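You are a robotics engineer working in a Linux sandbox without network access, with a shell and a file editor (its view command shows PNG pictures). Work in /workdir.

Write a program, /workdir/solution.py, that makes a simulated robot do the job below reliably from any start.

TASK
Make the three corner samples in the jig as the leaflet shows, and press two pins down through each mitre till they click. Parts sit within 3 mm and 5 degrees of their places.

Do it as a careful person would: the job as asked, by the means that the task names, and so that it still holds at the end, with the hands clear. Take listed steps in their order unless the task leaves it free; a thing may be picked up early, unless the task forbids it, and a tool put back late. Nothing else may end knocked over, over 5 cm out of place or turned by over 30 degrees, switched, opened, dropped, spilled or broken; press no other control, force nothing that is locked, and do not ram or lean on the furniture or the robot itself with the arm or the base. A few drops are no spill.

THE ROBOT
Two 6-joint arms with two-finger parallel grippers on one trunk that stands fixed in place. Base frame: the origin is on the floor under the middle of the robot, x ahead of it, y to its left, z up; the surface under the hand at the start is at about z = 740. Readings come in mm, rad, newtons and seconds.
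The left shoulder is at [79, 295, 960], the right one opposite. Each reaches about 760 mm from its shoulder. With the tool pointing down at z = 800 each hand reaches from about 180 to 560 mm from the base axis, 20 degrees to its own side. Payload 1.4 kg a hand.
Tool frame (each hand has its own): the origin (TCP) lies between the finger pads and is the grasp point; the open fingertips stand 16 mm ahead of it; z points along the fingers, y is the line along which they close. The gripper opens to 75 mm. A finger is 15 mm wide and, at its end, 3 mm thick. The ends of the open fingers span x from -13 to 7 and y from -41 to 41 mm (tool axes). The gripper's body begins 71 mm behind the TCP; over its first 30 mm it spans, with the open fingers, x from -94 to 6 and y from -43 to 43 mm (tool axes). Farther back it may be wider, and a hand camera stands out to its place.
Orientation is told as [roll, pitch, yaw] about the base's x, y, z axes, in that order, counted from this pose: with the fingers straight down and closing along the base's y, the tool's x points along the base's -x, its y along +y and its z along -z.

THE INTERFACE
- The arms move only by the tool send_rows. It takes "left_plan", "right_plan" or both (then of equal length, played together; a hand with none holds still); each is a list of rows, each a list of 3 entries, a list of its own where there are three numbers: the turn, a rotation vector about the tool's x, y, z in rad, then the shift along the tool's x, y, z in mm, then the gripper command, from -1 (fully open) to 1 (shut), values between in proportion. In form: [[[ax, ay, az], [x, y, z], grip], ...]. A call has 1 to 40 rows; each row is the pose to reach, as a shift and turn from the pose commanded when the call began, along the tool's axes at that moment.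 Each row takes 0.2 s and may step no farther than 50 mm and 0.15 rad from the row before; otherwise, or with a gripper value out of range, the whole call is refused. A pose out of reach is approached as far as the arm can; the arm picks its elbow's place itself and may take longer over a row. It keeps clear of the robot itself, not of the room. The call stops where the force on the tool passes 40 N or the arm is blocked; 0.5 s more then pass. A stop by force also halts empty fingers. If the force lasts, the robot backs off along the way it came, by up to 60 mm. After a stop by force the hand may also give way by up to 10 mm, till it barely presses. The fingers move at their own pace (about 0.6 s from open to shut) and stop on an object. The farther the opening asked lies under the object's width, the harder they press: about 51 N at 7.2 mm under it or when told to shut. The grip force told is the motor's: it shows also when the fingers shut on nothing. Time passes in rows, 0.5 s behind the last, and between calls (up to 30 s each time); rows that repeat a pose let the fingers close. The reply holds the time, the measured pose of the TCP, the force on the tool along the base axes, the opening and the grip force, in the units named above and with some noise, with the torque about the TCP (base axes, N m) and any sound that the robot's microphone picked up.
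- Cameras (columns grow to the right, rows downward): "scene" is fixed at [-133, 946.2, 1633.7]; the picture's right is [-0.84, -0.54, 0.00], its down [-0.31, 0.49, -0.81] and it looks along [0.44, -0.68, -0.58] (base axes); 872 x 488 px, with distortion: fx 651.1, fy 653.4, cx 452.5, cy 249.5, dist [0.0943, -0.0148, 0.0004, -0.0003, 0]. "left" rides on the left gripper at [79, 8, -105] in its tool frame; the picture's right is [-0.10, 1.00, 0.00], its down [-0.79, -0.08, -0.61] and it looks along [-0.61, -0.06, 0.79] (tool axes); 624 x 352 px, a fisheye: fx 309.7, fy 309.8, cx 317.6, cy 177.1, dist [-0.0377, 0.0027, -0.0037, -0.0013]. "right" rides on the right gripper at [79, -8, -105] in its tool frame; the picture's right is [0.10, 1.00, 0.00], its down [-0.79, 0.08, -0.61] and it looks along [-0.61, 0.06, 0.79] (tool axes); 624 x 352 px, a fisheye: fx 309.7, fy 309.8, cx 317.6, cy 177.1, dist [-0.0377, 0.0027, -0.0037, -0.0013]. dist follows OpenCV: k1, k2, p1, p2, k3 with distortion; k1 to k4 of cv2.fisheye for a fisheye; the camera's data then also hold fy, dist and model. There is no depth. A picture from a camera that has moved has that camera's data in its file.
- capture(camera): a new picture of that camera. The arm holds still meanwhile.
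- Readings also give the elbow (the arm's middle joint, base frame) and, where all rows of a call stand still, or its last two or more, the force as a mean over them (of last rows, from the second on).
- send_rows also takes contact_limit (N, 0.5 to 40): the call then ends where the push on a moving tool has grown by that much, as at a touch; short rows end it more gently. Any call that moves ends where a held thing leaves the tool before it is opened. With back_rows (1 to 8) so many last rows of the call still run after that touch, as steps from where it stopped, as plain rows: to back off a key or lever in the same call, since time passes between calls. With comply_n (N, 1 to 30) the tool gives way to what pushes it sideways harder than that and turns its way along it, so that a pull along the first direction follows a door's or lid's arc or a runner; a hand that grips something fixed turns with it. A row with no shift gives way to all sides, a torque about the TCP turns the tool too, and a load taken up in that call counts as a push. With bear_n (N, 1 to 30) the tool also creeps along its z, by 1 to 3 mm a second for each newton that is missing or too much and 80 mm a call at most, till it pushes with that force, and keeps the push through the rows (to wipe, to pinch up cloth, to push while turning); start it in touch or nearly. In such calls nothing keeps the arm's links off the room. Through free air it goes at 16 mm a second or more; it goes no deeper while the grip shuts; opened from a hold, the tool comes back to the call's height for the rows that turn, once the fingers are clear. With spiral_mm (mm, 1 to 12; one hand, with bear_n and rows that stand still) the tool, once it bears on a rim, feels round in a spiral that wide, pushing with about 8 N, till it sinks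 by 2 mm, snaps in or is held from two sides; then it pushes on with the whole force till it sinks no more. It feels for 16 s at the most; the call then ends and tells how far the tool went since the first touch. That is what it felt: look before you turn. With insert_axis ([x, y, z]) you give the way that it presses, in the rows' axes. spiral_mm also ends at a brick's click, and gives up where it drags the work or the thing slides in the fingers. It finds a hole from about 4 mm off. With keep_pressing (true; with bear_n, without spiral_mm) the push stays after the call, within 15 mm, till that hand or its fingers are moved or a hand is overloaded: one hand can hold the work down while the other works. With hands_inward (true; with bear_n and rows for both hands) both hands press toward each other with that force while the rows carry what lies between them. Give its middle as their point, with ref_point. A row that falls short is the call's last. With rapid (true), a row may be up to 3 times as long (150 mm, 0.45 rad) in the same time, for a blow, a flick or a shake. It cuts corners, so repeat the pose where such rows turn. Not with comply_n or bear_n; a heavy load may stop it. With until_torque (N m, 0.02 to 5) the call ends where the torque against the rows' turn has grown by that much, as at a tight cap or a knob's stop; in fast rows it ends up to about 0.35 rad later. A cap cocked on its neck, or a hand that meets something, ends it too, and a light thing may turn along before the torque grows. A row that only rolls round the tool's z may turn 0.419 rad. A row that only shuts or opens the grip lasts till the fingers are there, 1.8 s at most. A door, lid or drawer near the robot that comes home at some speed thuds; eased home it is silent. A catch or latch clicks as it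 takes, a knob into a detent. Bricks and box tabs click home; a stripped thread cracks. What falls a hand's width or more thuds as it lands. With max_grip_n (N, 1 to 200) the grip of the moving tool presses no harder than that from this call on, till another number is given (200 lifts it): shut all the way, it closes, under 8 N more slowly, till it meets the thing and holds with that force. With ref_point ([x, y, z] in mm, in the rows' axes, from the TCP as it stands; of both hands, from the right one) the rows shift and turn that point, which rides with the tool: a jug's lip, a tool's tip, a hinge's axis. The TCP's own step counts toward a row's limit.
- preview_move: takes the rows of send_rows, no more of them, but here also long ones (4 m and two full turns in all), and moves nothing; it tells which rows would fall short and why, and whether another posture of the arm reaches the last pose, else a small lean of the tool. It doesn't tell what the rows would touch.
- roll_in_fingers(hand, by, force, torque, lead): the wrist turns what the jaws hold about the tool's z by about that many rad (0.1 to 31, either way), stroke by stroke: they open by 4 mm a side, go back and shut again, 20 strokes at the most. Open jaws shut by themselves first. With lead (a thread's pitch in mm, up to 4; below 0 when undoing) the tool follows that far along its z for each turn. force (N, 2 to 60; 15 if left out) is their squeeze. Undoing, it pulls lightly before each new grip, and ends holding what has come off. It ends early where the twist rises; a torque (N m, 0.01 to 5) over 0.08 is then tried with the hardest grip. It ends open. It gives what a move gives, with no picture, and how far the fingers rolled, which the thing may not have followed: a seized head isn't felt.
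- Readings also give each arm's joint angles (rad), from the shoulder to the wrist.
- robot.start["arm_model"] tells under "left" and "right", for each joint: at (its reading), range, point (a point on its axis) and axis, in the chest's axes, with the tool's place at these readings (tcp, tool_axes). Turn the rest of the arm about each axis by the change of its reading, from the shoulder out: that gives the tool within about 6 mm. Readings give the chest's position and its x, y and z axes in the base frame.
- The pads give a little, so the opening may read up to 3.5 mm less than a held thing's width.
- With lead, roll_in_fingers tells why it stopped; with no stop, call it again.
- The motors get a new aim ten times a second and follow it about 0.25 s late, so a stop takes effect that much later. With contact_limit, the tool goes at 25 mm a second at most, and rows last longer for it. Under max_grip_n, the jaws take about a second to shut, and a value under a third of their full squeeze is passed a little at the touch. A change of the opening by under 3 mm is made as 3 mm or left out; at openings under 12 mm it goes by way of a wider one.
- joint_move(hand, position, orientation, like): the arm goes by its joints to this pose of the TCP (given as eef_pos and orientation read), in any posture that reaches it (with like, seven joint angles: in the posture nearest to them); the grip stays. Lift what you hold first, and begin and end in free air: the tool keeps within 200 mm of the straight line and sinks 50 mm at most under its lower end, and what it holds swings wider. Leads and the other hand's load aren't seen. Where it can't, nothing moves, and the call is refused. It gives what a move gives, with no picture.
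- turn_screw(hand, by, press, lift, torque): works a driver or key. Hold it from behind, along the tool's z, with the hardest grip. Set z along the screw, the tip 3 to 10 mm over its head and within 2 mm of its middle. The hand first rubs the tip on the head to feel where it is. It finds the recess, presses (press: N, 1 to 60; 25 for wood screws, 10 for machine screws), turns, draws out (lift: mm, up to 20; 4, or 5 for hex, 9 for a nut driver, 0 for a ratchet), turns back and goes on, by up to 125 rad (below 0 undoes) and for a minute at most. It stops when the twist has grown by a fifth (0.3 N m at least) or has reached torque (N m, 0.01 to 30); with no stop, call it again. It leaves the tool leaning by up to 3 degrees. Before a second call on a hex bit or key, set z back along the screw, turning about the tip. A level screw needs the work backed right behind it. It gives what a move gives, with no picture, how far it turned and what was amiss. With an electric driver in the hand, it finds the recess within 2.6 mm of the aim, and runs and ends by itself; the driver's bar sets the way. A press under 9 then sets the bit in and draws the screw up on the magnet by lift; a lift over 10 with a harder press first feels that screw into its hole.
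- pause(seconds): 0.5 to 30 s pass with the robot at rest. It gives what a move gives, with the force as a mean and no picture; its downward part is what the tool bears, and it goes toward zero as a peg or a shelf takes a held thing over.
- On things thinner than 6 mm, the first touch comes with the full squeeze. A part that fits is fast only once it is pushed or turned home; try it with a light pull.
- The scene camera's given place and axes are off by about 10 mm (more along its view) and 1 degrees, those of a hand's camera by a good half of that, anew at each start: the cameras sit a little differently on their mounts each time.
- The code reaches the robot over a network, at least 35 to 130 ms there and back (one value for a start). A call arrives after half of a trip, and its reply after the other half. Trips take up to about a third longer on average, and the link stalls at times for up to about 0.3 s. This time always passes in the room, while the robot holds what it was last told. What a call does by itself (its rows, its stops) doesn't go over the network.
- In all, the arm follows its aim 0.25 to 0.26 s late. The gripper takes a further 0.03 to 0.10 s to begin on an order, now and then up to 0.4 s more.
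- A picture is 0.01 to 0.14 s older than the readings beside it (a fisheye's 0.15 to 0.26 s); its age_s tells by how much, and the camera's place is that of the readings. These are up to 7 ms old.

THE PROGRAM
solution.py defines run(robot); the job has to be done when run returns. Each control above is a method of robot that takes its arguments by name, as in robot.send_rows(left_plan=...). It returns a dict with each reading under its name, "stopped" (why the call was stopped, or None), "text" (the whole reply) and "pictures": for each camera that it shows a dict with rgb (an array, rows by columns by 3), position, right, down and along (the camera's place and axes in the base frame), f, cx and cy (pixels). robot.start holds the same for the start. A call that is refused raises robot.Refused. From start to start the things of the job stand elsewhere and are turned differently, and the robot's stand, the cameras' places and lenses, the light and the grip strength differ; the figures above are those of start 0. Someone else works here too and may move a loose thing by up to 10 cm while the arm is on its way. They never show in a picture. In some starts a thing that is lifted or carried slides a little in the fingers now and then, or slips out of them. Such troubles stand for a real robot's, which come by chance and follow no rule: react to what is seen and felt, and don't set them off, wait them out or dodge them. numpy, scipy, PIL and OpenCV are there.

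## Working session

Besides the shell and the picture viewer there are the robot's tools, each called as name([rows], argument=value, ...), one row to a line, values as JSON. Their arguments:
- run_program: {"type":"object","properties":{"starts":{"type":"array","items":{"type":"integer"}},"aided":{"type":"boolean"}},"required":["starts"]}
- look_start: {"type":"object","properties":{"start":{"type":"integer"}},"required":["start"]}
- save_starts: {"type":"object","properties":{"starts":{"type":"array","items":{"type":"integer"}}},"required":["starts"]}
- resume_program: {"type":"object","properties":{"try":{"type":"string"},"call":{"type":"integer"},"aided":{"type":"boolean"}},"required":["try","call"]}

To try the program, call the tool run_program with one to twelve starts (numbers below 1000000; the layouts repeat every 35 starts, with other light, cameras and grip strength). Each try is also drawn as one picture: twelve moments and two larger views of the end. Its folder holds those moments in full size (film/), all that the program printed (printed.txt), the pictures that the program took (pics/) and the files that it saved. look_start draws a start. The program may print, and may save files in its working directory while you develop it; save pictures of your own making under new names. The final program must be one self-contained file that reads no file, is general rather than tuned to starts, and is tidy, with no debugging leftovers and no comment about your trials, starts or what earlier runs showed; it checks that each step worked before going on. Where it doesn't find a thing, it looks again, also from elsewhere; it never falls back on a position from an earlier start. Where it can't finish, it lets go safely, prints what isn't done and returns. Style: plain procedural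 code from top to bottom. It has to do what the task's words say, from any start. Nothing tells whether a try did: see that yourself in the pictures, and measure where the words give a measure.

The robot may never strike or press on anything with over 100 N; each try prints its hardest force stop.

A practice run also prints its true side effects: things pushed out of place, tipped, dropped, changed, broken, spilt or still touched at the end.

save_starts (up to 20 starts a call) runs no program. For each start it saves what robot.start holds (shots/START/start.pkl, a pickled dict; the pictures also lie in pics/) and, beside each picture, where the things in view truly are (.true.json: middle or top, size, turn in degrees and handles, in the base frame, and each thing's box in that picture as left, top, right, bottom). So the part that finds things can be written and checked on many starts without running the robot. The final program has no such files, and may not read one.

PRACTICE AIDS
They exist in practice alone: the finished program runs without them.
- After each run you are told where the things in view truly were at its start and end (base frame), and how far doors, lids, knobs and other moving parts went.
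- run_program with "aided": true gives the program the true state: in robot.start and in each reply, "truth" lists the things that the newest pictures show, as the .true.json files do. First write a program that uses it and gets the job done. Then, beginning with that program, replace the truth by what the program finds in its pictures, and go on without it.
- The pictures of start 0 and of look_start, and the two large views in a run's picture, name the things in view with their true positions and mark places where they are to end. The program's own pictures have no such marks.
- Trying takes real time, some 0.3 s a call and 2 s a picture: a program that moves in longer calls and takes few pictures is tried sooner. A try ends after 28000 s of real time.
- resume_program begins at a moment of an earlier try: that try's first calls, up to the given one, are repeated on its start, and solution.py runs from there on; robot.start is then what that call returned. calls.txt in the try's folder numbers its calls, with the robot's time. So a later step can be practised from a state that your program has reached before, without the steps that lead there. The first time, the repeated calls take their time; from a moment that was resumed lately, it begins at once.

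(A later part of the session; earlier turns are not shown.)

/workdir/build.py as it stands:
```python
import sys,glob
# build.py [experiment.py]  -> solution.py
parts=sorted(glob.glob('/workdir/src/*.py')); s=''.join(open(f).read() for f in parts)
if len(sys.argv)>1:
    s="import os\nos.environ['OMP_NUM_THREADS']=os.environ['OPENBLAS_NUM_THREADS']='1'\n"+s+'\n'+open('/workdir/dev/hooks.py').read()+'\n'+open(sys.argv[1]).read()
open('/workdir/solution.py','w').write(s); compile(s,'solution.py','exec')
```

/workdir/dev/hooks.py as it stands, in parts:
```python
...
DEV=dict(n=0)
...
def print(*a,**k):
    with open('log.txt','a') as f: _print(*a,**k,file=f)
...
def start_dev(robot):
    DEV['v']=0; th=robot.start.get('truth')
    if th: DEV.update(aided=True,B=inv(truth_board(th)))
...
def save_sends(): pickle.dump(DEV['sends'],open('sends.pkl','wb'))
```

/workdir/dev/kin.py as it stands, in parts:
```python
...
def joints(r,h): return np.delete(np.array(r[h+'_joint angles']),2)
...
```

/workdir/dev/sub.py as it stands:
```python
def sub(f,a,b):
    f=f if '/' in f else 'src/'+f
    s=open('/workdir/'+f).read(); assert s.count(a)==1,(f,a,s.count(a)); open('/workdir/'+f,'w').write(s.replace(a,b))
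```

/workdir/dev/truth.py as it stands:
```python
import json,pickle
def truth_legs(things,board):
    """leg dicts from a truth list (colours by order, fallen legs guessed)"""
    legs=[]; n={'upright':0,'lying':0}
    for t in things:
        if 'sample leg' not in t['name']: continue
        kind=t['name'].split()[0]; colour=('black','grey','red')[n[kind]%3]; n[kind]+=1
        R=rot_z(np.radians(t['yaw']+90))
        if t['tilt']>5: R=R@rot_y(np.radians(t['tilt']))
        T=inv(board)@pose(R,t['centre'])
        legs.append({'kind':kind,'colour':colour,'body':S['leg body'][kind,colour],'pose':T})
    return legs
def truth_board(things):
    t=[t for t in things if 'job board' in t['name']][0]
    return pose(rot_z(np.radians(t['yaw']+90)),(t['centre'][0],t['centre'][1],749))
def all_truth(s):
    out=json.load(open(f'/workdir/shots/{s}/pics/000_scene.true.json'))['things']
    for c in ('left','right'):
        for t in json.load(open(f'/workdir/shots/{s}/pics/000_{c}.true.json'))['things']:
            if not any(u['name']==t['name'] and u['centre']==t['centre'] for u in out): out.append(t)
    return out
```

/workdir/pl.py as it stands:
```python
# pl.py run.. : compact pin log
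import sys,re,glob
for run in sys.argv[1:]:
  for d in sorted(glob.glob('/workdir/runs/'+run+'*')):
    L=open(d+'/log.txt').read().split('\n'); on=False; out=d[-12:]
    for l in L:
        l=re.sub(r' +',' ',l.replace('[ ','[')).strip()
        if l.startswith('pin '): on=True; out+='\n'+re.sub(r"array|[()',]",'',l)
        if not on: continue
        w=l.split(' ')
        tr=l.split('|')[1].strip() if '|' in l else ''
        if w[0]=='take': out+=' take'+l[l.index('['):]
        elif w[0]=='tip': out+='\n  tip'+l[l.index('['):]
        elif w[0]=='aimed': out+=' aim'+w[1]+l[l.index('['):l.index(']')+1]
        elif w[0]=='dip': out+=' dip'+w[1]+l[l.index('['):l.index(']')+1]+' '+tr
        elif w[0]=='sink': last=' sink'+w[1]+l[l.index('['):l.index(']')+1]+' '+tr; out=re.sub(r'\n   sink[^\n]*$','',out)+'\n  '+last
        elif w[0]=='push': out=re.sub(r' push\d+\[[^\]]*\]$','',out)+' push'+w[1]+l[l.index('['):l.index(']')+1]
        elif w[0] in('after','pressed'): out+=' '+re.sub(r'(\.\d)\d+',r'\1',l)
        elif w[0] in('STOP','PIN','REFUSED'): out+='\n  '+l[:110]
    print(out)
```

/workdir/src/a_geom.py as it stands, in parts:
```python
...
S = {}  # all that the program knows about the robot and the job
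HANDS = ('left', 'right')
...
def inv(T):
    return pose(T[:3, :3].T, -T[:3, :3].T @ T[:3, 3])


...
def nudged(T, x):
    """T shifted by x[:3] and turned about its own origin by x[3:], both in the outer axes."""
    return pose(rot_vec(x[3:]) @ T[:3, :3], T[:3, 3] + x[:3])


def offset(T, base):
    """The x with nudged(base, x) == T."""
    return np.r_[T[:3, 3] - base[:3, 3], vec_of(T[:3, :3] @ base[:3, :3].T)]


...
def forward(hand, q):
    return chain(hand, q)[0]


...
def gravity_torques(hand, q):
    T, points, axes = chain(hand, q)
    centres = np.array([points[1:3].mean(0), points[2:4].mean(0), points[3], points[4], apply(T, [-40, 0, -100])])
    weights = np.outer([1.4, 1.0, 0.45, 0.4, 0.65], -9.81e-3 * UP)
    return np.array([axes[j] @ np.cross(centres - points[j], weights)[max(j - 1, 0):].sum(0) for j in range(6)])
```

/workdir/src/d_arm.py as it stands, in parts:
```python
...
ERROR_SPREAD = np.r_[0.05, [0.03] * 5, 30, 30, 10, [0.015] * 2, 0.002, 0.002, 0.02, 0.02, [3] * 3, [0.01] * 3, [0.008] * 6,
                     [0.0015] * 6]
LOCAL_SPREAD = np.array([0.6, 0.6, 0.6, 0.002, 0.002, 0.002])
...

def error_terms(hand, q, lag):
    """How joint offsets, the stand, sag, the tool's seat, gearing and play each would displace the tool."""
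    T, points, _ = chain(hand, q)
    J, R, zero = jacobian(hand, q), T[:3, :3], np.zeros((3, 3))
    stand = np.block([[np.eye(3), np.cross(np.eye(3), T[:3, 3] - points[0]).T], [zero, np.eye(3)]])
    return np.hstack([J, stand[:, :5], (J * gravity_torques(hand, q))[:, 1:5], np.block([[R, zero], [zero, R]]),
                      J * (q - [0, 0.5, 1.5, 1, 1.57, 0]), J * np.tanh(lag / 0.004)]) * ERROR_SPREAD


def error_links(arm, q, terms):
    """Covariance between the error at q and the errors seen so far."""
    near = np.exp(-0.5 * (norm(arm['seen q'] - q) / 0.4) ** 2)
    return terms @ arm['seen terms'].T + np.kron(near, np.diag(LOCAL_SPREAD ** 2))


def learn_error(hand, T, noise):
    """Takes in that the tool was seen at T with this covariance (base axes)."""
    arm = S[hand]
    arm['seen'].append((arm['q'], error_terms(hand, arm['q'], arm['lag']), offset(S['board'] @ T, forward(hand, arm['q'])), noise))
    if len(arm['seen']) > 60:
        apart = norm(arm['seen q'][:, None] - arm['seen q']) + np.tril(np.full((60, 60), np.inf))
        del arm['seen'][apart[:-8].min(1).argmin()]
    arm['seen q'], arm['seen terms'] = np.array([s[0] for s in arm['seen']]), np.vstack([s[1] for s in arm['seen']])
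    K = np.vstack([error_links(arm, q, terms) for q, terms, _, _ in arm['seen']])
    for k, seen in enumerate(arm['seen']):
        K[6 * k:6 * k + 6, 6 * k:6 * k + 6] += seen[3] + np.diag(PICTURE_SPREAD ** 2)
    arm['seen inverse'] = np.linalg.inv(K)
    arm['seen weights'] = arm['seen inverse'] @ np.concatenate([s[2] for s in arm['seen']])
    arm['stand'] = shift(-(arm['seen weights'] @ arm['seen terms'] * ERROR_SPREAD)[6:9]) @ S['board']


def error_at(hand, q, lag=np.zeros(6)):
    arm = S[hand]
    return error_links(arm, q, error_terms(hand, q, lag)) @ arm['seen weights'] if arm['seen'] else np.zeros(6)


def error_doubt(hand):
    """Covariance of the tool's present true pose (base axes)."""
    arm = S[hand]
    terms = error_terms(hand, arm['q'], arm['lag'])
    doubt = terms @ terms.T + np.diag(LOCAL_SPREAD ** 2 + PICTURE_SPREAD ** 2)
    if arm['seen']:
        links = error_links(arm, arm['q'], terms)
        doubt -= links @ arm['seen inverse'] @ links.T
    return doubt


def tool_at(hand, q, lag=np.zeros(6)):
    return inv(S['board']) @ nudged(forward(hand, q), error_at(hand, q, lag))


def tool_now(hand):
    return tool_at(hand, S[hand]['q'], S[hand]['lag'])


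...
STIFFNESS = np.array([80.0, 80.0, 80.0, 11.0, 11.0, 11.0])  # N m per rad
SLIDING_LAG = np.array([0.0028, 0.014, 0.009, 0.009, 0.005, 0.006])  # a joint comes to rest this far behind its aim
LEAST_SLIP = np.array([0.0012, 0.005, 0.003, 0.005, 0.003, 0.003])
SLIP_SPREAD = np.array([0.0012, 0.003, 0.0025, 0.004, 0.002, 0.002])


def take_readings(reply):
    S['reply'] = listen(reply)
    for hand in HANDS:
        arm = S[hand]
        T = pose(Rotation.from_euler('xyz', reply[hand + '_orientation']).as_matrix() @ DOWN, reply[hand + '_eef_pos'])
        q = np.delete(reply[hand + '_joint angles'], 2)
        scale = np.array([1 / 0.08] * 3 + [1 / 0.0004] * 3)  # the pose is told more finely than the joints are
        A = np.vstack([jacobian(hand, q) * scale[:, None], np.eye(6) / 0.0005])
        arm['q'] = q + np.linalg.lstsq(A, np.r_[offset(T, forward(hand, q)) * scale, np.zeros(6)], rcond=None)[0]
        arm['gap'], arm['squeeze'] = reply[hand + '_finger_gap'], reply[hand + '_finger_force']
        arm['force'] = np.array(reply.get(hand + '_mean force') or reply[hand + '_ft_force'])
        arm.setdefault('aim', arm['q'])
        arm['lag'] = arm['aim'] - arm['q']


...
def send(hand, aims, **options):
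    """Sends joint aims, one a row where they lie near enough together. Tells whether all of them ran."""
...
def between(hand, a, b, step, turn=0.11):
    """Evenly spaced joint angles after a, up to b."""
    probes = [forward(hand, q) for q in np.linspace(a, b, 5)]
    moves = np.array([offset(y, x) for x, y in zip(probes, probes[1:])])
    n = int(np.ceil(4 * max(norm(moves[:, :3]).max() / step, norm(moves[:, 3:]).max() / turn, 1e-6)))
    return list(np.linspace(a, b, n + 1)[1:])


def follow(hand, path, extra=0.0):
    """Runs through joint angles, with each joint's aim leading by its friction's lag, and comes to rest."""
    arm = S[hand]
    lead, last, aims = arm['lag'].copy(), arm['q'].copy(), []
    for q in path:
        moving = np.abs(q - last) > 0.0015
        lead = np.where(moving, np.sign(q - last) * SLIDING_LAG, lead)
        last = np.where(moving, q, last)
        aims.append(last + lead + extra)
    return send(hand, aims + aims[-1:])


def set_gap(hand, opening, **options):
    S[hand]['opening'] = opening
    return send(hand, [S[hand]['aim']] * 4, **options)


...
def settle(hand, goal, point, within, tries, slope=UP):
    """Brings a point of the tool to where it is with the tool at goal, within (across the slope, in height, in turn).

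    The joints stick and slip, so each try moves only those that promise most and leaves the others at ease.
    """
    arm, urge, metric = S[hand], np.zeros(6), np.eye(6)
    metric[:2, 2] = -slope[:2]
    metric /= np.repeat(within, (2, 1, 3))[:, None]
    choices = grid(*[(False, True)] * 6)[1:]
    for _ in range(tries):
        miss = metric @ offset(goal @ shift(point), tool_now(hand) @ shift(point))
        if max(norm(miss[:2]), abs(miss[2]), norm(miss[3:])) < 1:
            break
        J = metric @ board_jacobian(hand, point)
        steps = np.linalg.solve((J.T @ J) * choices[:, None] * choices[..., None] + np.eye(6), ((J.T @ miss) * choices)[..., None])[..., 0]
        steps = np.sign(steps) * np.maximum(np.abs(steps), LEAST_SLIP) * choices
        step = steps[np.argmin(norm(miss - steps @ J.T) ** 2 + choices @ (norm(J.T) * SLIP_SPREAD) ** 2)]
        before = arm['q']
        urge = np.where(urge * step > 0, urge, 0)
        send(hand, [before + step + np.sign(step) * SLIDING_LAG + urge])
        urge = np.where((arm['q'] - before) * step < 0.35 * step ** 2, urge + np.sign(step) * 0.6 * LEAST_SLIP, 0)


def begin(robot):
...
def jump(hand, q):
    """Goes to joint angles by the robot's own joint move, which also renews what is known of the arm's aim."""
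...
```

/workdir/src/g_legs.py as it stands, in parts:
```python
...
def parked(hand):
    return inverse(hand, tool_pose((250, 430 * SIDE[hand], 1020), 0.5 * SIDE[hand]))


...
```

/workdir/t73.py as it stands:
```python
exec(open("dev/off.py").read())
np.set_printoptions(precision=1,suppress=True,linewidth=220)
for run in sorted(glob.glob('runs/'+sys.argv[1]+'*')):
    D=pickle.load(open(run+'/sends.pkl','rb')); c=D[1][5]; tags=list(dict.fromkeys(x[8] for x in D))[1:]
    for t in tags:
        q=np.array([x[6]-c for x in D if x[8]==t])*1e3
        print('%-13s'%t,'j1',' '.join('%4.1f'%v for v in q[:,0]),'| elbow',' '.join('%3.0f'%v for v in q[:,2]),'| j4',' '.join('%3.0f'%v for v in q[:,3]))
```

run_program(starts=[143], aided=true)

```text
start 143: the program ran to its end; ended at 302 s after 134 calls; force stops 0; side effects: none; picture: runs/031_start143/film.png
truly, at the start (base frame, mm): upright sample leg middle [438.0, 243.0, 799.0], turned 161.0 degrees; lying sample leg middle [399.0, -464.0, 764.0], turned 98.0 degrees; upright sample leg middle [680.0, 213.0, 799.0], turned -102.0 degrees; lying sample leg middle [376.0, -330.0, 764.0], turned -33.0 degrees; upright sample leg middle [562.0, 206.0, 799.0], turned 130.0 degrees; lying sample leg middle [527.0, -373.0, 764.0], turned 148.0 degrees; corner sample job board middle [530.0, -132.0, 757.0], turned -90.0 degrees; pinning jig middle [590.0, -132.0, 798.0], turned -90.0 degrees; keepsake button middle [383.0, 388.0, 750.0], turned -90.0 degrees
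truly, at the end (base frame, mm): upright sample leg middle [438.0, 243.0, 799.0], turned 161.0 degrees; lying sample leg middle [399.0, -464.0, 764.0], turned 98.0 degrees; upright sample leg middle [680.0, 213.0, 799.0], turned -102.0 degrees; lying sample leg middle [376.0, -330.0, 764.0], turned -33.0 degrees; upright sample leg middle [562.0, 206.0, 799.0], turned 130.0 degrees; lying sample leg middle [527.0, -373.0, 764.0], turned 148.0 degrees; corner pin middle [470.0, -32.0, 761.0], turned -90.0 degrees; corner pin middle [470.0, -72.0, 761.0], turned -90.0 degrees; corner pin middle [470.0, -112.0, 761.0], turned -90.0 degrees; corner pin middle [470.0, -152.0, 761.0], turned -90.0 degrees; corner pin middle [470.0, -192.0, 761.0], turned -90.0 degrees; corner pin middle [470.0, -232.0, 761.0], turned -90.0 degrees; pinning jig middle [590.0, -132.0, 798.0], turned -90.0 degrees; corner sample job board middle [530.0, -132.0, 757.0], turned -90.0 degrees; leaflet middle [852.0, -198.0, 873.0], turned -80.0 degrees; keepsake button middle [383.0, 388.0, 750.0], turned -90.0 degrees
```

```bash
cd /workdir && python t73.py 031
```

```text
j5 0.0002 1   j1  1.7  2.6  2.4  2.6  2.6  2.6  2.6  2.1  2.1  2.1  2.4  2.2 | elbow   1   1   1   1   1   1   1   1   1   1   1   1 | j4  -2  -2  -2  -2  -2  -2  -2  -2  -2  -2  -2  -2
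j5 0.0010 1   j1  2.2  2.1  2.0  2.0  2.0  2.0  2.0  1.9  1.9  2.2  2.2  2.2 | elbow   1   1   1   1   1   1   1   1   1   0   1   1 | j4  -2  -2  -3  -3  -3  -3  -3  -3  -3  -3  -3  -3
j5 0.0040 1   j1  1.4  2.0  2.0  2.0  2.0  1.4  1.4  1.2  1.2  1.2  1.2  1.3 | elbow   1   1   1   1   1   1   1   1  -1  -1  -1  -1 | j4  -2  -2  -2  -2  -2   1   1   1   2   2   2   1
j5 0.0040 20  j1  0.5  1.2 -0.2  3.0  0.2  0.6  0.5  0.3  0.9  0.0  0.7  0.2 | elbow  -3  -5  -3   4   4   4   2   3   2   2   2   1 | j4   3   3   0   3   2   2   3   2   2   3   2   2
j1 0.0001 1   j1  0.2  0.2  0.2 -0.4 -0.4 -0.4  0.3  0.3 -0.3 -0.3 -0.3 -0.2 | elbow   1   1   1   2   2   2   2   2   2   2   2   2 | j4   1   1   1   2   2   2   2   2   2   1   1   2
j1 0.0005 1   j1 -0.2 -1.1 -1.1 -1.1 -1.2 -1.3 -0.3 -0.3 -0.3 -0.3 -0.6 -0.6 | elbow   2   2   2   3   2   2   2   2   2   2   2   2 | j4   2   2   2   2   1   1   2   1   1   2   2   2
j1 0.0020 1   j1 -1.2 -0.3 -1.5 -1.2 -1.2 -0.3  0.0 -1.7 -0.2 -0.8 -0.3 -0.4 | elbow   2   2   1   2   2   2   2   2  13  15  15  13 | j4   2   1   2   2   2   1   1   2  -4  -4  -4  -4
j1 0.0020 20  j1 -0.3  0.0 -1.8 -1.4 -1.6 -1.6 -1.0  0.2 -0.9 -0.3  0.2 -0.9 | elbow  13   6   6   4   4   4   4   3   3   4   2   3 | j4  -4  -4  -3  -2  -2  -2  -2  -2  -2  -2  -1  -2
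j1 0.0080 1   j1 -0.4  1.9 -1.1  0.1 -2.0 -1.6 -2.3 -1.6 -2.7 -0.2 -2.0 -3.2 | elbow  -2  -6   5   4  10   6   6   4   6   6   6  -6 | j4   7   3  -0  -0  -8  -4  -4  -2  -2   1   2   7
j1 0.0080 5   j1 -0.1  0.2 -1.2 -0.9 -2.0 -0.4 -0.9 -1.0 -2.1 -0.2 -3.1 -1.0 | elbow   2   2   6   6   8   5   6  -1   9   1   2  -5 | j4   1   1  -1  -0  -2   0  -0   0  -2   1   3   1
j1 0.0080 40  j1 -1.1 -0.9 -1.0 -2.8 -0.8 -1.5 -2.1 -0.4 -2.0 -2.4 -0.5 -1.8 | elbow   5  -6  -5  -6   6  -8   2   1   1  -5  -1 -12 | j4   2   7   5   5   0   7   5   4   5   2   3   8
```

```bash
cd /workdir && cp -r src src_bak31 && cat > tmp/ed.py <<'E'
import sys; sys.path.insert(0,'/workdir/dev')
from sub import sub
f='src/d_arm.py'
sub(f,'''                     [0.0015] * 6]''','''                     0.001, 0.0005, 0.0003, 0.0005, 0.0005, 0.0005]''')
sub(f,'def error_terms(hand, q, lag):','def error_terms(hand, q, play):')
sub(f,'J * np.tanh(lag / 0.004)])','J * play])')
sub(f,"error_terms(hand, arm['q'], arm['lag']), offset","error_terms(hand, arm['q'], arm['play']), offset")
sub(f,'''def error_at(hand, q, lag=np.zeros(6)):
    arm = S[hand]
    return error_links(arm, q, error_terms(hand, q, lag))''','''def error_at(hand, q, play=0.0):
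    arm = S[hand]
    return error_links(arm, q, error_terms(hand, q, play))''')
sub(f,"terms = error_terms(hand, arm['q'], arm['lag'])","terms = error_terms(hand, arm['q'], arm['play'])")
sub(f,'''def tool_at(hand, q, lag=np.zeros(6)):
    return inv(S['board']) @ nudged(forward(hand, q), error_at(hand, q, lag))''','''def tool_at(hand, q, play=0.0):
    return inv(S['board']) @ nudged(forward(hand, q), error_at(hand, q, play))''')
sub(f,"S[hand]['q'], S[hand]['lag'])","S[hand]['q'], S[hand]['play'])")
sub(f,'''SLIDING_LAG = np.array([0.0028, 0.014, 0.009, 0.009, 0.005, 0.006])  # a joint comes to rest this far behind its aim
LEAST_SLIP = np.array([0.0012, 0.005, 0.003, 0.005, 0.003, 0.003])
SLIP_SPREAD = np.array([0.0012, 0.003, 0.0025, 0.004, 0.002, 0.002])
''','''PLAY = np.array([33, 7, 1, 5, 13, 5]) * 1e-4  # a motor turns this far to either side before its link follows
LEAST_SLIP = np.array([0.002, 0.005, 0.005, 0.005, 0.004, 0.004])
SLIP_SPREAD = np.array([0.0012, 0.003, 0.004, 0.003, 0.0025, 0.0025])


def friction_lead(hand, ways):
    """How far each joint's aim has to lead for the joint to slide one way (1 or -1), or to rest at ease (0)."""
    load = abs(gravity_torques(hand, S[hand]['q'])[1])
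    return np.array([0, -2, -2, 0, 0, 0]) * 1e-3 + ways * np.array([9.5, 5 + 1.3 * load, 8, 8, 8.5, 6.5]) * 1e-3
''')
sub(f,'''        arm['q'] = q + np.linalg.lstsq(A, np.r_[offset(T, forward(hand, q)) * scale, np.zeros(6)], rcond=None)[0]
''','''        q = q + np.linalg.lstsq(A, np.r_[offset(T, forward(hand, q)) * scale, np.zeros(6)], rcond=None)[0]
        arm['q'] = np.clip(arm.get('q', q), q - PLAY, q + PLAY)
        arm['play'] = (q - arm['q']) / PLAY
''')
sub(f,'''        arm['lag'] = arm['aim'] - arm['q']
''','')
sub(f,'''    lead, last, aims = arm['lag'].copy(), arm['q'].copy(), []
    for q in path:
        moving = np.abs(q - last) > 0.0015
        lead = np.where(moving, np.sign(q - last) * SLIDING_LAG, lead)
''','''    lead, last, aims = friction_lead(hand, 0), arm['q'], []
    for q in path:
        moving = np.abs(q - last) > 0.0015
        lead = np.where(moving, friction_lead(hand, np.sign(q - last), q), lead)
''')
sub(f,'''def friction_lead(hand, ways):''','''def friction_lead(hand, ways, q=None):''')
sub(f,'''gravity_torques(hand, S[hand]['q'])[1])''','''gravity_torques(hand, S[hand]['q'] if q is None else q)[1])''')
sub(f,'''def set_gap(''','''def ease(hand):
    """Takes the strain off all joints."""
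    send(hand, [S[hand]['q'] + friction_lead(hand, 0)])


def set_gap(''')
sub(f,'''        send(hand, [before + step + np.sign(step) * SLIDING_LAG + urge])
        urge = np.where((arm['q'] - before) * step < 0.35 * step ** 2, urge + np.sign(step) * 0.6 * LEAST_SLIP, 0)
''','''        send(hand, [before + step + friction_lead(hand, np.sign(step)) + urge])
        urge = np.where((arm['q'] - before) * step < 0.35 * step ** 2, urge + np.sign(step) * 0.6 * LEAST_SLIP, 0)
''')
E
python tmp/ed.py; grep -n "SLIDING_LAG\|\['lag'\]\|send(hand, \[arm\['q'\]\])\|send(hand, \[S\[hand\]\['q'\]\])" src/*.py
cat > exp/e16.py <<'E'
def run(robot):
    start_dev(robot); begin(robot)
    rng=np.random.default_rng(0)
    for hand in HANDS:
        arm=S[hand]; jump(hand,parked(hand))
        for k,(q1,q2) in enumerate(((0.1,1.8),(0.5,1.35),(0.72,0.95))):
            q=np.array([-0.1,q1,q2,np.pi-q1-q2-0.1-0.15*k,1.57,0]); DEV['tag']='go'; follow(hand,between(hand,arm['q'],q,30)); DEV['tag']='big%d'%k
            for n in range(30):
                d=rng.choice([-1,1],6)*rng.uniform(0.015,0.05,6); d=np.where(np.abs(arm['q']+d-q)>0.06,-d,d)
                follow(hand,between(hand,arm['q'],arm['q']+d,10))
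        jump(hand,parked(hand))
    save_sends()
E
python build.py exp/e16.py
```

```text
src/g_legs.py:149:    middle += SLIDING_LAG * np.sign(sink) * (np.abs(sink) > 0.0007)
src/g_legs.py:252:        send(hand, [arm['q']])
src/g_legs.py:254:    send(hand, [arm['q']])
src/h_pins.py:168:        send(hand, [S[hand]['q']])
src/h_pins.py:174:    leads = np.linspace(max(arm['lag'][1], SLIDING_LAG[1]), SLIDING_LAG[1] + depth / shoulder_fall(hand, point)[1], int(depth / 1.5) + 2)
src/h_pins.py:175:    send(hand, [arm['aim'] + SHOULDER * (lead - arm['lag'][1]) for lead in leads])
src/h_pins.py:186:        note('   dip', DEV['n'], miss, S[hand]['lag'][1], pin_truth(name))
src/h_pins.py:194:    send(hand, [S[hand]['q'] - SHOULDER * (SLIDING_LAG[1] + 12 / shoulder_fall(hand, pin['tip'])[1])] * 2)
src/h_pins.py:244:    send(hand, [S[hand]['q']])
```

run_program(starts=[143,157,152], aided=true)

```text
start 143: the program ran to its end; ended at 259 s after 190 calls; force stops 0; side effects: none; picture: runs/032_start143/film.png
truly, at the start (base frame, mm): upright sample leg middle [438.0, 243.0, 799.0], turned 161.0 degrees; lying sample leg middle [399.0, -464.0, 764.0], turned 98.0 degrees; upright sample leg middle [680.0, 213.0, 799.0], turned -102.0 degrees; lying sample leg middle [376.0, -330.0, 764.0], turned -33.0 degrees; upright sample leg middle [562.0, 206.0, 799.0], turned 130.0 degrees; lying sample leg middle [527.0, -373.0, 764.0], turned 148.0 degrees; corner sample job board middle [530.0, -132.0, 757.0], turned -90.0 degrees; pinning jig middle [590.0, -132.0, 798.0], turned -90.0 degrees; keepsake button middle [383.0, 388.0, 750.0], turned -90.0 degrees
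truly, at the end (base frame, mm): upright sample leg middle [438.0, 243.0, 799.0], turned 161.0 degrees; lying sample leg middle [399.0, -464.0, 764.0], turned 98.0 degrees; upright sample leg middle [680.0, 213.0, 799.0], turned -102.0 degrees; lying sample leg middle [376.0, -330.0, 764.0], turned -33.0 degrees; upright sample leg middle [562.0, 206.0, 799.0], turned 130.0 degrees; lying sample leg middle [527.0, -373.0, 764.0], turned 148.0 degrees; keepsake plate middle [383.0, 488.0, 750.0], turned -90.0 degrees; keepsake button middle [383.0, 388.0, 750.0], turned -90.0 degrees; peg holder middle [383.0, 448.0, 744.0], turned -90.0 degrees

start 157: the program ran to its end; ended at 269 s after 190 calls; force stops 0; side effects: none; picture: runs/032_start157/film.png
truly, at the start (base frame, mm): upright sample leg middle [390.0, 322.0, 799.0], turned -43.0 degrees; lying sample leg middle [342.0, -426.0, 764.0], turned -24.0 degrees; upright sample leg middle [462.0, 257.0, 799.0], turned -32.0 degrees; lying sample leg middle [300.0, 8.0, 764.0], turned 96.0 degrees; upright sample leg middle [406.0, 190.0, 799.0], turned 36.0 degrees; lying sample leg middle [329.0, -138.0, 764.0], turned 76.0 degrees; corner sample job board middle [430.0, -32.0, 757.0], turned -90.0 degrees; pinning jig middle [490.0, -32.0, 798.0], turned -90.0 degrees; keepsake button middle [283.0, 488.0, 750.0], turned -90.0 degrees
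truly, at the end (base frame, mm): upright sample leg middle [390.0, 322.0, 799.0], turned -43.0 degrees; lying sample leg middle [342.0, -426.0, 764.0], turned -24.0 degrees; upright sample leg middle [462.0, 257.0, 799.0], turned -32.0 degrees; lying sample leg middle [300.0, 8.0, 764.0], turned 96.0 degrees; upright sample leg middle [406.0, 190.0, 799.0], turned 36.0 degrees; lying sample leg middle [329.0, -138.0, 764.0], turned 76.0 degrees; corner pin middle [370.0, 68.0, 761.0], turned -90.0 degrees; corner pin middle [370.0, 28.0, 761.0], turned -90.0 degrees; keepsake button middle [283.0, 488.0, 750.0], turned -90.0 degrees; peg holder middle [283.0, 548.0, 744.0], turned -90.0 degrees; keepsake plate middle [283.0, 588.0, 750.0], turned -90.0 degrees

start 152: the program ran to its end; ended at 263 s after 190 calls; force stops 0; side effects: none; picture: runs/032_start152/film.png
truly, at the start (base frame, mm): upright sample leg middle [538.0, 242.0, 799.0], turned -17.0 degrees; lying sample leg middle [709.0, -327.0, 764.0], turned -77.0 degrees; upright sample leg middle [568.0, 84.0, 799.0], turned 64.0 degrees; lying sample leg middle [444.0, -26.0, 764.0], turned 179.0 degrees; upright sample leg middle [428.0, 106.0, 799.0], turned -90.0 degrees; lying sample leg middle [552.0, -224.0, 764.0], turned -84.0 degrees; corner sample job board middle [580.0, -32.0, 757.0], turned -90.0 degrees; pinning jig middle [640.0, -32.0, 798.0], turned -90.0 degrees; keepsake button middle [433.0, 488.0, 750.0], turned -90.0 degrees
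truly, at the end (base frame, mm): upright sample leg middle [538.0, 242.0, 799.0], turned -17.0 degrees; lying sample leg middle [709.0, -327.0, 764.0], turned -77.0 degrees; upright sample leg middle [568.0, 84.0, 799.0], turned 64.0 degrees; lying sample leg middle [444.0, -26.0, 764.0], turned 179.0 degrees; upright sample leg middle [428.0, 106.0, 799.0], turned -90.0 degrees; lying sample leg middle [552.0, -224.0, 764.0], turned -84.0 degrees; keepsake button middle [433.0, 488.0, 750.0], turned -90.0 degrees; peg holder middle [433.0, 548.0, 744.0], turned -90.0 degrees; keepsake plate middle [433.0, 588.0, 750.0], turned -90.0 degrees
```

```bash
cd /workdir && cat > t74.py <<'E'
exec(open("dev/off.py").read())
np.set_printoptions(precision=1,suppress=True,linewidth=200)
for r,run in enumerate(sorted(glob.glob('runs/'+sys.argv[1]+'*'))):
    D=pickle.load(open(run+'/sends.pkl','rb'))
    for h in HANDS:
      for k in range(3):
        d=[x for x in D if x[8]=='big'+str(k) and x[0]==h]; q0=np.array([x[4] for x in d]); aim=np.array([x[5] for x in d]); q=np.array([x[6] for x in d]); o=''
        for j in range(6):
            mv=q[:,j]-q0[:,j]; lag=(aim-q)[:,j]*1e3
            hi,lo=lag[mv>.003].mean(),lag[mv<-.003].mean(); sd=np.r_[lag[mv>.003]-hi,lag[mv<-.003]-lo].std(); o+=' %5.1f+-%4.1f ~%3.1f|'%((hi+lo)/2,(hi-lo)/2,sd)
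        print(run[-3:],h[0],k,o,gravity_torques('right',q.mean(0))[1:4])
E
python t74.py 032
```

```text
143 l 0    0.6+- 7.8 ~2.3|  -0.6+-11.8 ~2.8|  -3.1+- 9.9 ~4.0|   0.5+-10.9 ~3.5|  -0.7+-11.9 ~2.2|   0.3+- 8.8 ~2.4| [5.9 5.  0.1]
143 l 1    0.8+- 7.4 ~1.5|  -0.1+-16.0 ~3.4|  -3.5+- 8.1 ~4.5|  -0.2+-11.0 ~3.3|   0.1+-11.9 ~2.2|   0.2+- 8.1 ~2.5| [9.2 5.2 0.3]
143 l 2    1.0+- 8.1 ~1.6|  -2.1+-18.2 ~5.2|  -1.7+- 5.5 ~8.5|  -1.4+- 9.0 ~5.9|   0.1+-11.8 ~2.1|   0.3+- 8.8 ~2.2| [10.8  5.3  0.5]
143 r 0    1.3+- 8.4 ~2.1|  -1.2+-12.7 ~2.7|  -1.1+- 9.2 ~3.4|   0.6+-10.1 ~3.3|  -0.4+-12.6 ~2.1|   0.9+- 6.7 ~2.4| [5.8 5.  0.1]
143 r 1    0.6+- 8.7 ~1.3|  -2.4+-15.4 ~2.7|  -0.4+- 9.4 ~4.9|  -1.7+- 9.3 ~3.9|  -0.1+-12.3 ~1.8|   0.9+- 6.9 ~2.3| [9.2 5.2 0.3]
143 r 2    0.2+- 8.1 ~1.6|  -4.4+-18.1 ~4.5|   2.8+- 4.8 ~10.5|  -2.0+- 8.7 ~6.5|   0.5+-12.5 ~2.8|  -0.5+- 6.9 ~2.0| [10.9  5.3  0.4]
152 l 0   -0.2+- 8.7 ~1.6|  -1.9+-12.3 ~2.2|  -1.3+- 8.5 ~2.9|   1.1+-10.1 ~2.4|   0.1+- 9.7 ~2.1|   0.8+- 5.7 ~1.9| [5.9 5.  0.1]
152 l 1    0.1+- 8.7 ~1.3|  -2.7+-16.6 ~2.8|  -1.5+- 8.1 ~3.5|  -0.0+- 9.4 ~3.4|   1.0+-10.4 ~2.4|  -0.1+- 7.1 ~2.2| [9.2 5.2 0.3]
152 l 2    0.1+- 8.3 ~1.1|  -3.1+-17.6 ~3.2|  -1.5+- 6.2 ~6.0|   0.1+- 9.7 ~3.8|   0.5+-10.9 ~2.3|  -0.4+- 6.9 ~2.3| [10.8  5.3  0.5]
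152 r 0    0.1+- 6.6 ~1.6|  -1.5+-10.7 ~2.2|  -1.0+- 8.7 ~2.9|  -0.2+-10.0 ~2.2|  -0.4+- 8.8 ~2.0|   0.0+- 7.2 ~1.9| [5.9 5.  0.1]
152 r 1   -0.1+- 6.5 ~1.4|  -2.6+-15.1 ~2.1|  -1.5+- 8.4 ~3.7|  -1.2+- 9.4 ~3.5|  -0.2+- 8.9 ~2.7|  -0.0+- 7.5 ~2.2| [9.2 5.2 0.3]
152 r 2    0.2+- 7.2 ~1.2|  -2.3+-17.1 ~3.6|  -1.1+- 4.7 ~6.4|   0.5+- 8.2 ~5.0|   0.5+- 9.4 ~1.8|  -0.0+- 7.2 ~1.9| [10.8  5.3  0.4]
157 l 0    1.2+- 6.9 ~2.0|  -1.0+-11.4 ~2.7|  -2.5+- 9.5 ~3.1|   0.3+-12.0 ~2.6|   0.2+-12.2 ~2.3|   0.8+- 6.8 ~2.8| [5.9 5.  0.1]
157 l 1    0.3+- 7.1 ~1.7|  -0.2+-15.9 ~3.2|  -4.7+- 8.6 ~5.1|   1.5+-11.7 ~4.0|   0.8+-11.8 ~2.2|   1.1+- 6.4 ~1.9| [9.2 5.2 0.3]
157 l 2    0.3+- 7.0 ~1.1|  -1.2+-17.2 ~4.5|  -2.6+- 5.0 ~7.8|  -0.8+-10.1 ~5.3|   0.5+-12.1 ~2.0|   1.3+- 6.9 ~2.2| [10.8  5.3  0.4]
157 r 0   -0.7+- 8.9 ~1.9|  -0.6+-12.4 ~2.8|  -2.3+- 8.6 ~3.0|  -0.1+-11.1 ~2.7|  -0.5+-11.0 ~2.3|  -0.5+- 7.7 ~2.9| [5.8 5.  0.1]
157 r 1   -0.6+- 8.6 ~1.5|  -2.2+-15.9 ~3.3|  -1.7+- 6.5 ~5.3|  -0.6+-10.1 ~4.4|  -0.9+-10.9 ~2.2|  -0.8+- 7.1 ~2.2| [9.3 5.2 0.3]
157 r 2   -0.3+- 9.0 ~1.6|  -2.4+-15.9 ~4.2|  -2.8+- 7.2 ~7.4|   0.6+- 9.6 ~4.7|  -0.4+-11.1 ~2.1|  -0.7+- 7.3 ~2.2| [10.8  5.4  0.5]
```

```bash
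cd /workdir && python pl.py 027_start152 027_start154 | cut -c1-230
```

```text
027_start152
pin black 0 left [0.6  -0.19 -0.3 ] t 2675 take[2.17 -0.46 11.62]
  tip[-2.42 0.39] 37 aim8[-0.54 1.45] dip367[0.23 -0.75 -2.4 ] [2.6 -1. 25. ] t7 dip368[2.65 -0.95 -2.91] [4.6 -1. 24. ] t10
   sink12[0.82 0.71 20.45] [4.6 -1. 24. ] t11 push28[ 9.63 -0.47 -34.96]
  STOP left stopped in row 6 (left hand): the arm was blocked (hand on something outside); the commanded pose is push32[30.3 -3.75 -15.82] after 382 1.9 |
pin black 1 left [0.7  -0.26 -0.31] t 2783 take[0.12 -1.1 11.32]
  tip[-0.24 0.14] 44 aim3[-0.09 0.21] dip391[-0.85 -0.05 -2.65] [-0.4 -1. 22. ] t2 dip392[-0.9 -0.06 -3.06] [-0.4 -1. 22. ] t2
   sink2[-0.89 -0.66 11.87] [-1.4 -1. 11. ] t2 push24[-8.43 0.72 -19.38]
  STOP left stopped in row 7 (left hand): the arm was blocked (hand on something outside); the commanded pose is push28[4.83 -3.06 1.39]
  STOP left stopped in row 40 (left hand): the arm was blocked (hand on something outside); the commanded pose i push32[6.93 -4.1 -0.21] after 396 9.3 | [1.6 -1. 10. ] t8 push24[-11.86 2.54 -24.89]
  STOP left stopped in row 7 (left hand): the arm was blocked (hand on something outside); the commanded pose is push28[-1.42 -1.81 -5.9 ]
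  STOP left stopped in row 40 (left hand): the arm was blocked (hand on something outside); the commanded pose i push32[-0.17 -2.91 -5.45] pressed 399 False 1.7 | [0.6 -1. 10. ] t5
027_start154
```

```bash
cd /workdir && grep -n -A28 "^pin ('black', 0" runs/027_start152/log.txt | cut -c1-150; cat ov.py
```

```text
648:pin ('black', 0) ('left', array([ 0.6 , -0.19, -0.3 ])) t 2675
649-  take 0 gap 2.6 [ 2.17 -0.46 11.62]
650-    tip 357 [-2.42  0.39] 37
651-    hole 358 [ 0.71 -0.19] 0.26 [ 0.61 -0.16]
652-    hole 360 [-0.88  0.52] 0.32 [-0.14  0.28]
653-    hole 361 [ 0.56 -0.51] 0.28 [ 0.34 -0.16]
654-    hole 362 [-0.78 -0.11] 0.28 [-0.32 -0.25]
655-   aimed 8 366 [-0.54  1.45] [0. 0. 0.]
656-   dip 367 [ 0.23 -0.75 -2.4 ] 0.014859543476391623 | [ 2.6 -1.  25. ] t7
657-   dip 368 [ 2.65 -0.95 -2.91] 0.01810812214255142 | [ 4.6 -1.  24. ] t10
658-   sink 0 [ 3.49 -0.1  20.42] [ 2.8 -0.7  3.8] | 
659-   sink 1 [-0.51  0.98 20.52] [ 1.8 -1.5  4.1] | [ 3.6 -1.  24. ] t9
660-   sink 2 [-0.45  0.84 20.48] [-2.6  1.5  0.8] | [ 3.6 -1.  24. ] t10
661-   sink 3 [-0.16  0.88 20.51] [-2.8  0.5  2.2] | [ 4.6 -1.  24. ] t10
662-   sink 4 [ 0.01  0.91 20.46] [ 2.4 -0.7  3.7] | [ 4.6 -1.  24. ] t9
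663-   sink 5 [ 0.1   0.78 20.39] [-1.6 -0.3  3.2] | [ 4.6 -1.  24. ] t9
664-   sink 6 [ 0.29  0.84 20.47] [-2.5 -0.4  2.4] | [ 4.6 -1.  24. ] t10
665-   sink 7 [ 0.03  0.91 20.45] [ 4.7 -1.2  3.4] | [ 4.6 -1.  24. ] t10
666-   sink 8 [ 0.1   0.86 20.4 ] [0.9 0.3 4.2] | [ 4.6 -1.  24. ] t10
667-   sink 9 [ 0.45  0.85 20.49] [-2.3  1.1  2.8] | [ 4.6 -1.  24. ] t10
668-   sink 10 [ 0.47  0.93 20.49] [ 3.2 -1.   4.6] | [ 4.6 -1.  24. ] t10
669-   sink 11 [ 0.19  0.85 20.47] [-3.3  1.3  2.9] | [ 4.6 -1.  24. ] t10
670-   sink 12 [ 0.82  0.71 20.45] [-2.8  1.4  2.3] | [ 4.6 -1.  24. ] t11
671-   push 4 [0.12 1.8  0.67] [-4.   1.9  2.6] 2.6 
672-   push 8 [ 2.87 -0.07 -1.34] [2.4 0.  9. ] 2.6 
673-   push 12 [ 7.14 -1.95 -8.2 ] [ 4.5 -1.  10. ] 2.6 
674-   push 16 [  7.81  -2.13 -21.94] [ 5.1 -0.8 11.4] 2.9 
675-   push 20 [  7.85  -1.79 -27.47] [ 8.7 -1.9 14.9] 2.9 
676-   push 24 [  9.46  -1.95 -32.57] [ 8.9 -1.4 17.8] 2.9 
# ov.py cols scale run[:idx,idx..] ... : pictures (upright) with the believed model drawn on
exec(open('/workdir/dev/off.py').read())
cols=int(sys.argv[1]); sc=float(sys.argv[2]); ims=[]; crop=None; plain=False
for a in sys.argv[3:]:
    if a=='plain': plain=True; continue
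    if a=='lines': plain=False; continue
    if ':' not in a: crop=list(map(int,a.split(','))); continue
    run,idx=a.split(':'); run=os.path.basename(glob.glob('/workdir/runs/'+run+'*')[0]) if '_' in run else run
    for n in map(int,idx.split(',')):
        p=load(run,[n])[0]; d=p['d']
        items=[(S['board body'],EYE),(S['jig body'],EYE)]+[(S['leg body'][k,c],T) for k,c,T in d['legs'] if T is not None]
        if d['holds']: items.append((S['leg body'][d['holds']],p['tool']@d['grasp'])); p['own']=p['own'][:-1]
        im=draw(p,[] if plain else items,sc)[::-1,::-1]
        if crop: im=im[int(crop[1]*sc):int(crop[3]*sc),int(crop[0]*sc):int(crop[2]*sc)]
        im=np.ascontiguousarray(im); cv2.putText(im,'%s %d'%(run[-3:],n),(3,14),0,0.5,(0,255,255),1); ims.append(im)
h=max(i.shape[0] for i in ims); w=max(i.shape[1] for i in ims); M=np.zeros(((len(ims)+cols-1)//cols*h,cols*w,3),np.uint8)
for k,i in enumerate(ims): M[k//cols*h:k//cols*h+i.shape[0],k%cols*w:k%cols*w+i.shape[1]]=i
cv2.imwrite('/workdir/tmp/o.png',M)
```

```bash
cd /workdir && python ov.py 3 3 210,20,410,200 plain 027_start152:356,357,366,367,368,381
```

```text
(no output)
```

View /workdir/tmp/o.png

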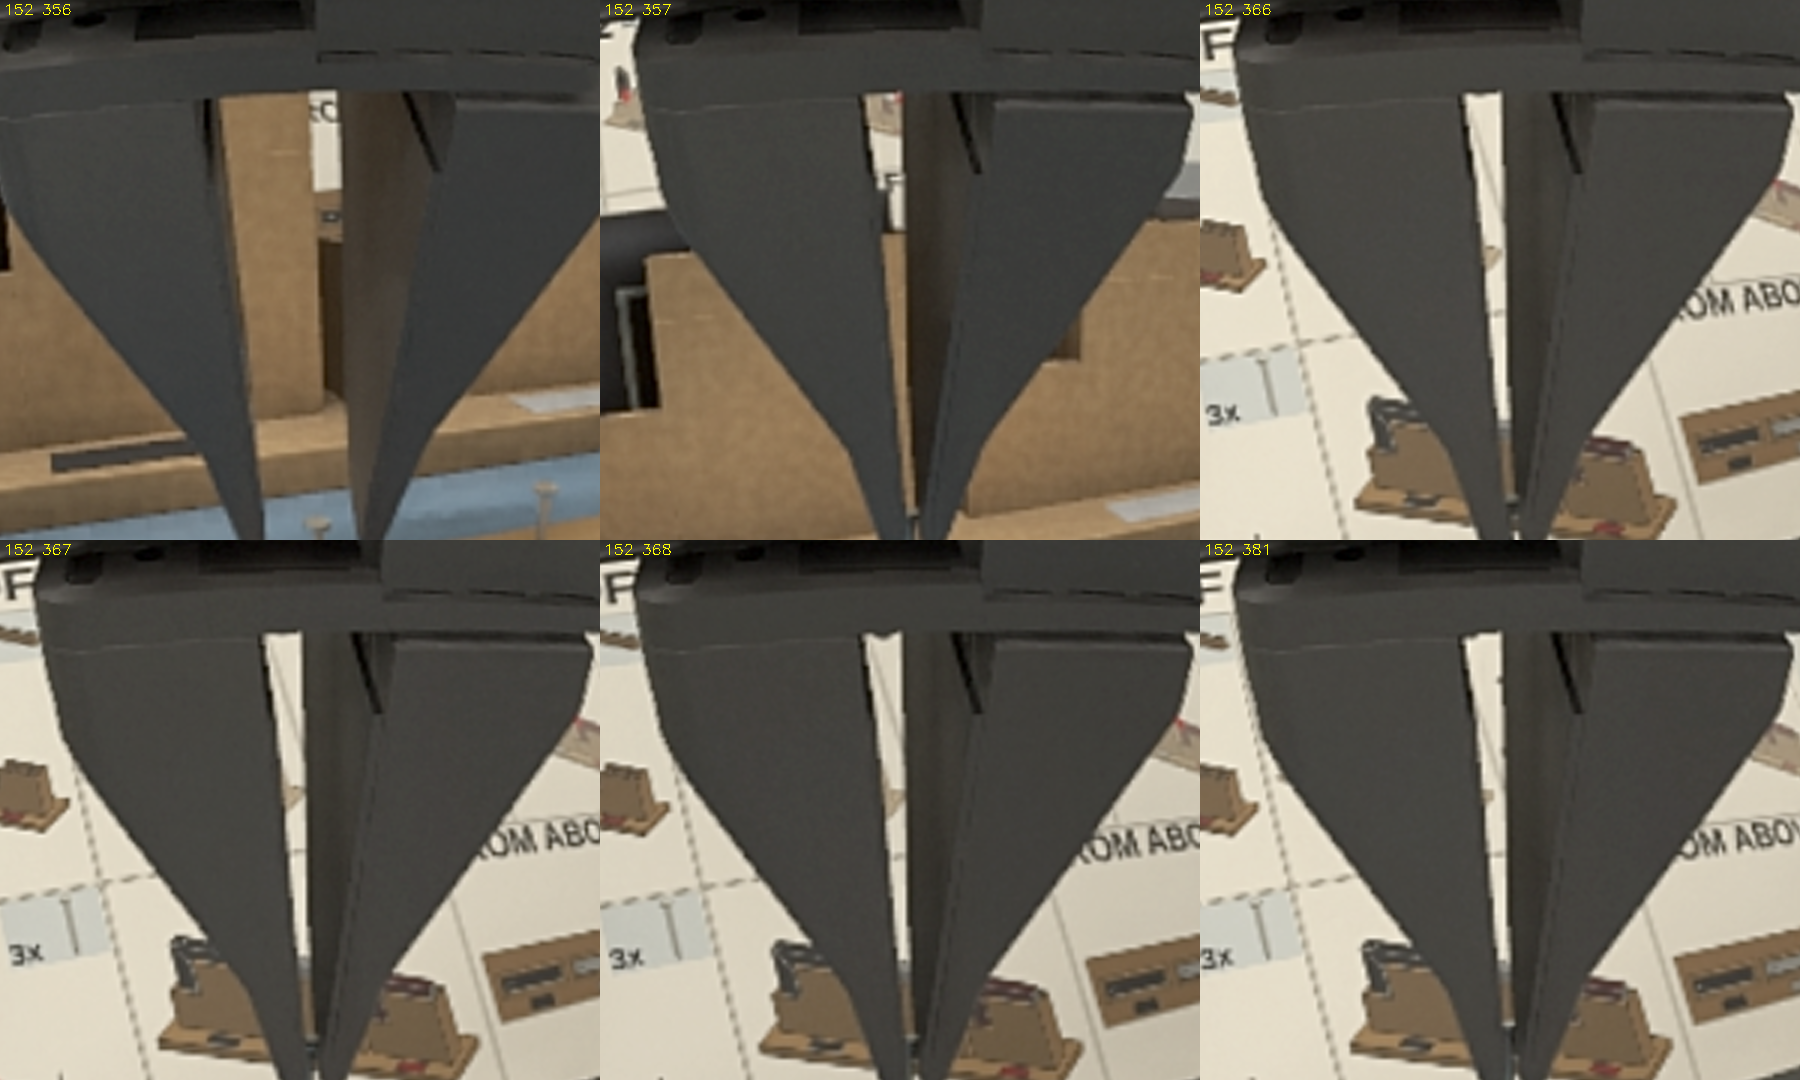

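```bash
cd /workdir && python ov.py 3 5 250,175,370,275 plain 027_start152:356,357,366,367,368,381
```

```text
(no output)
```

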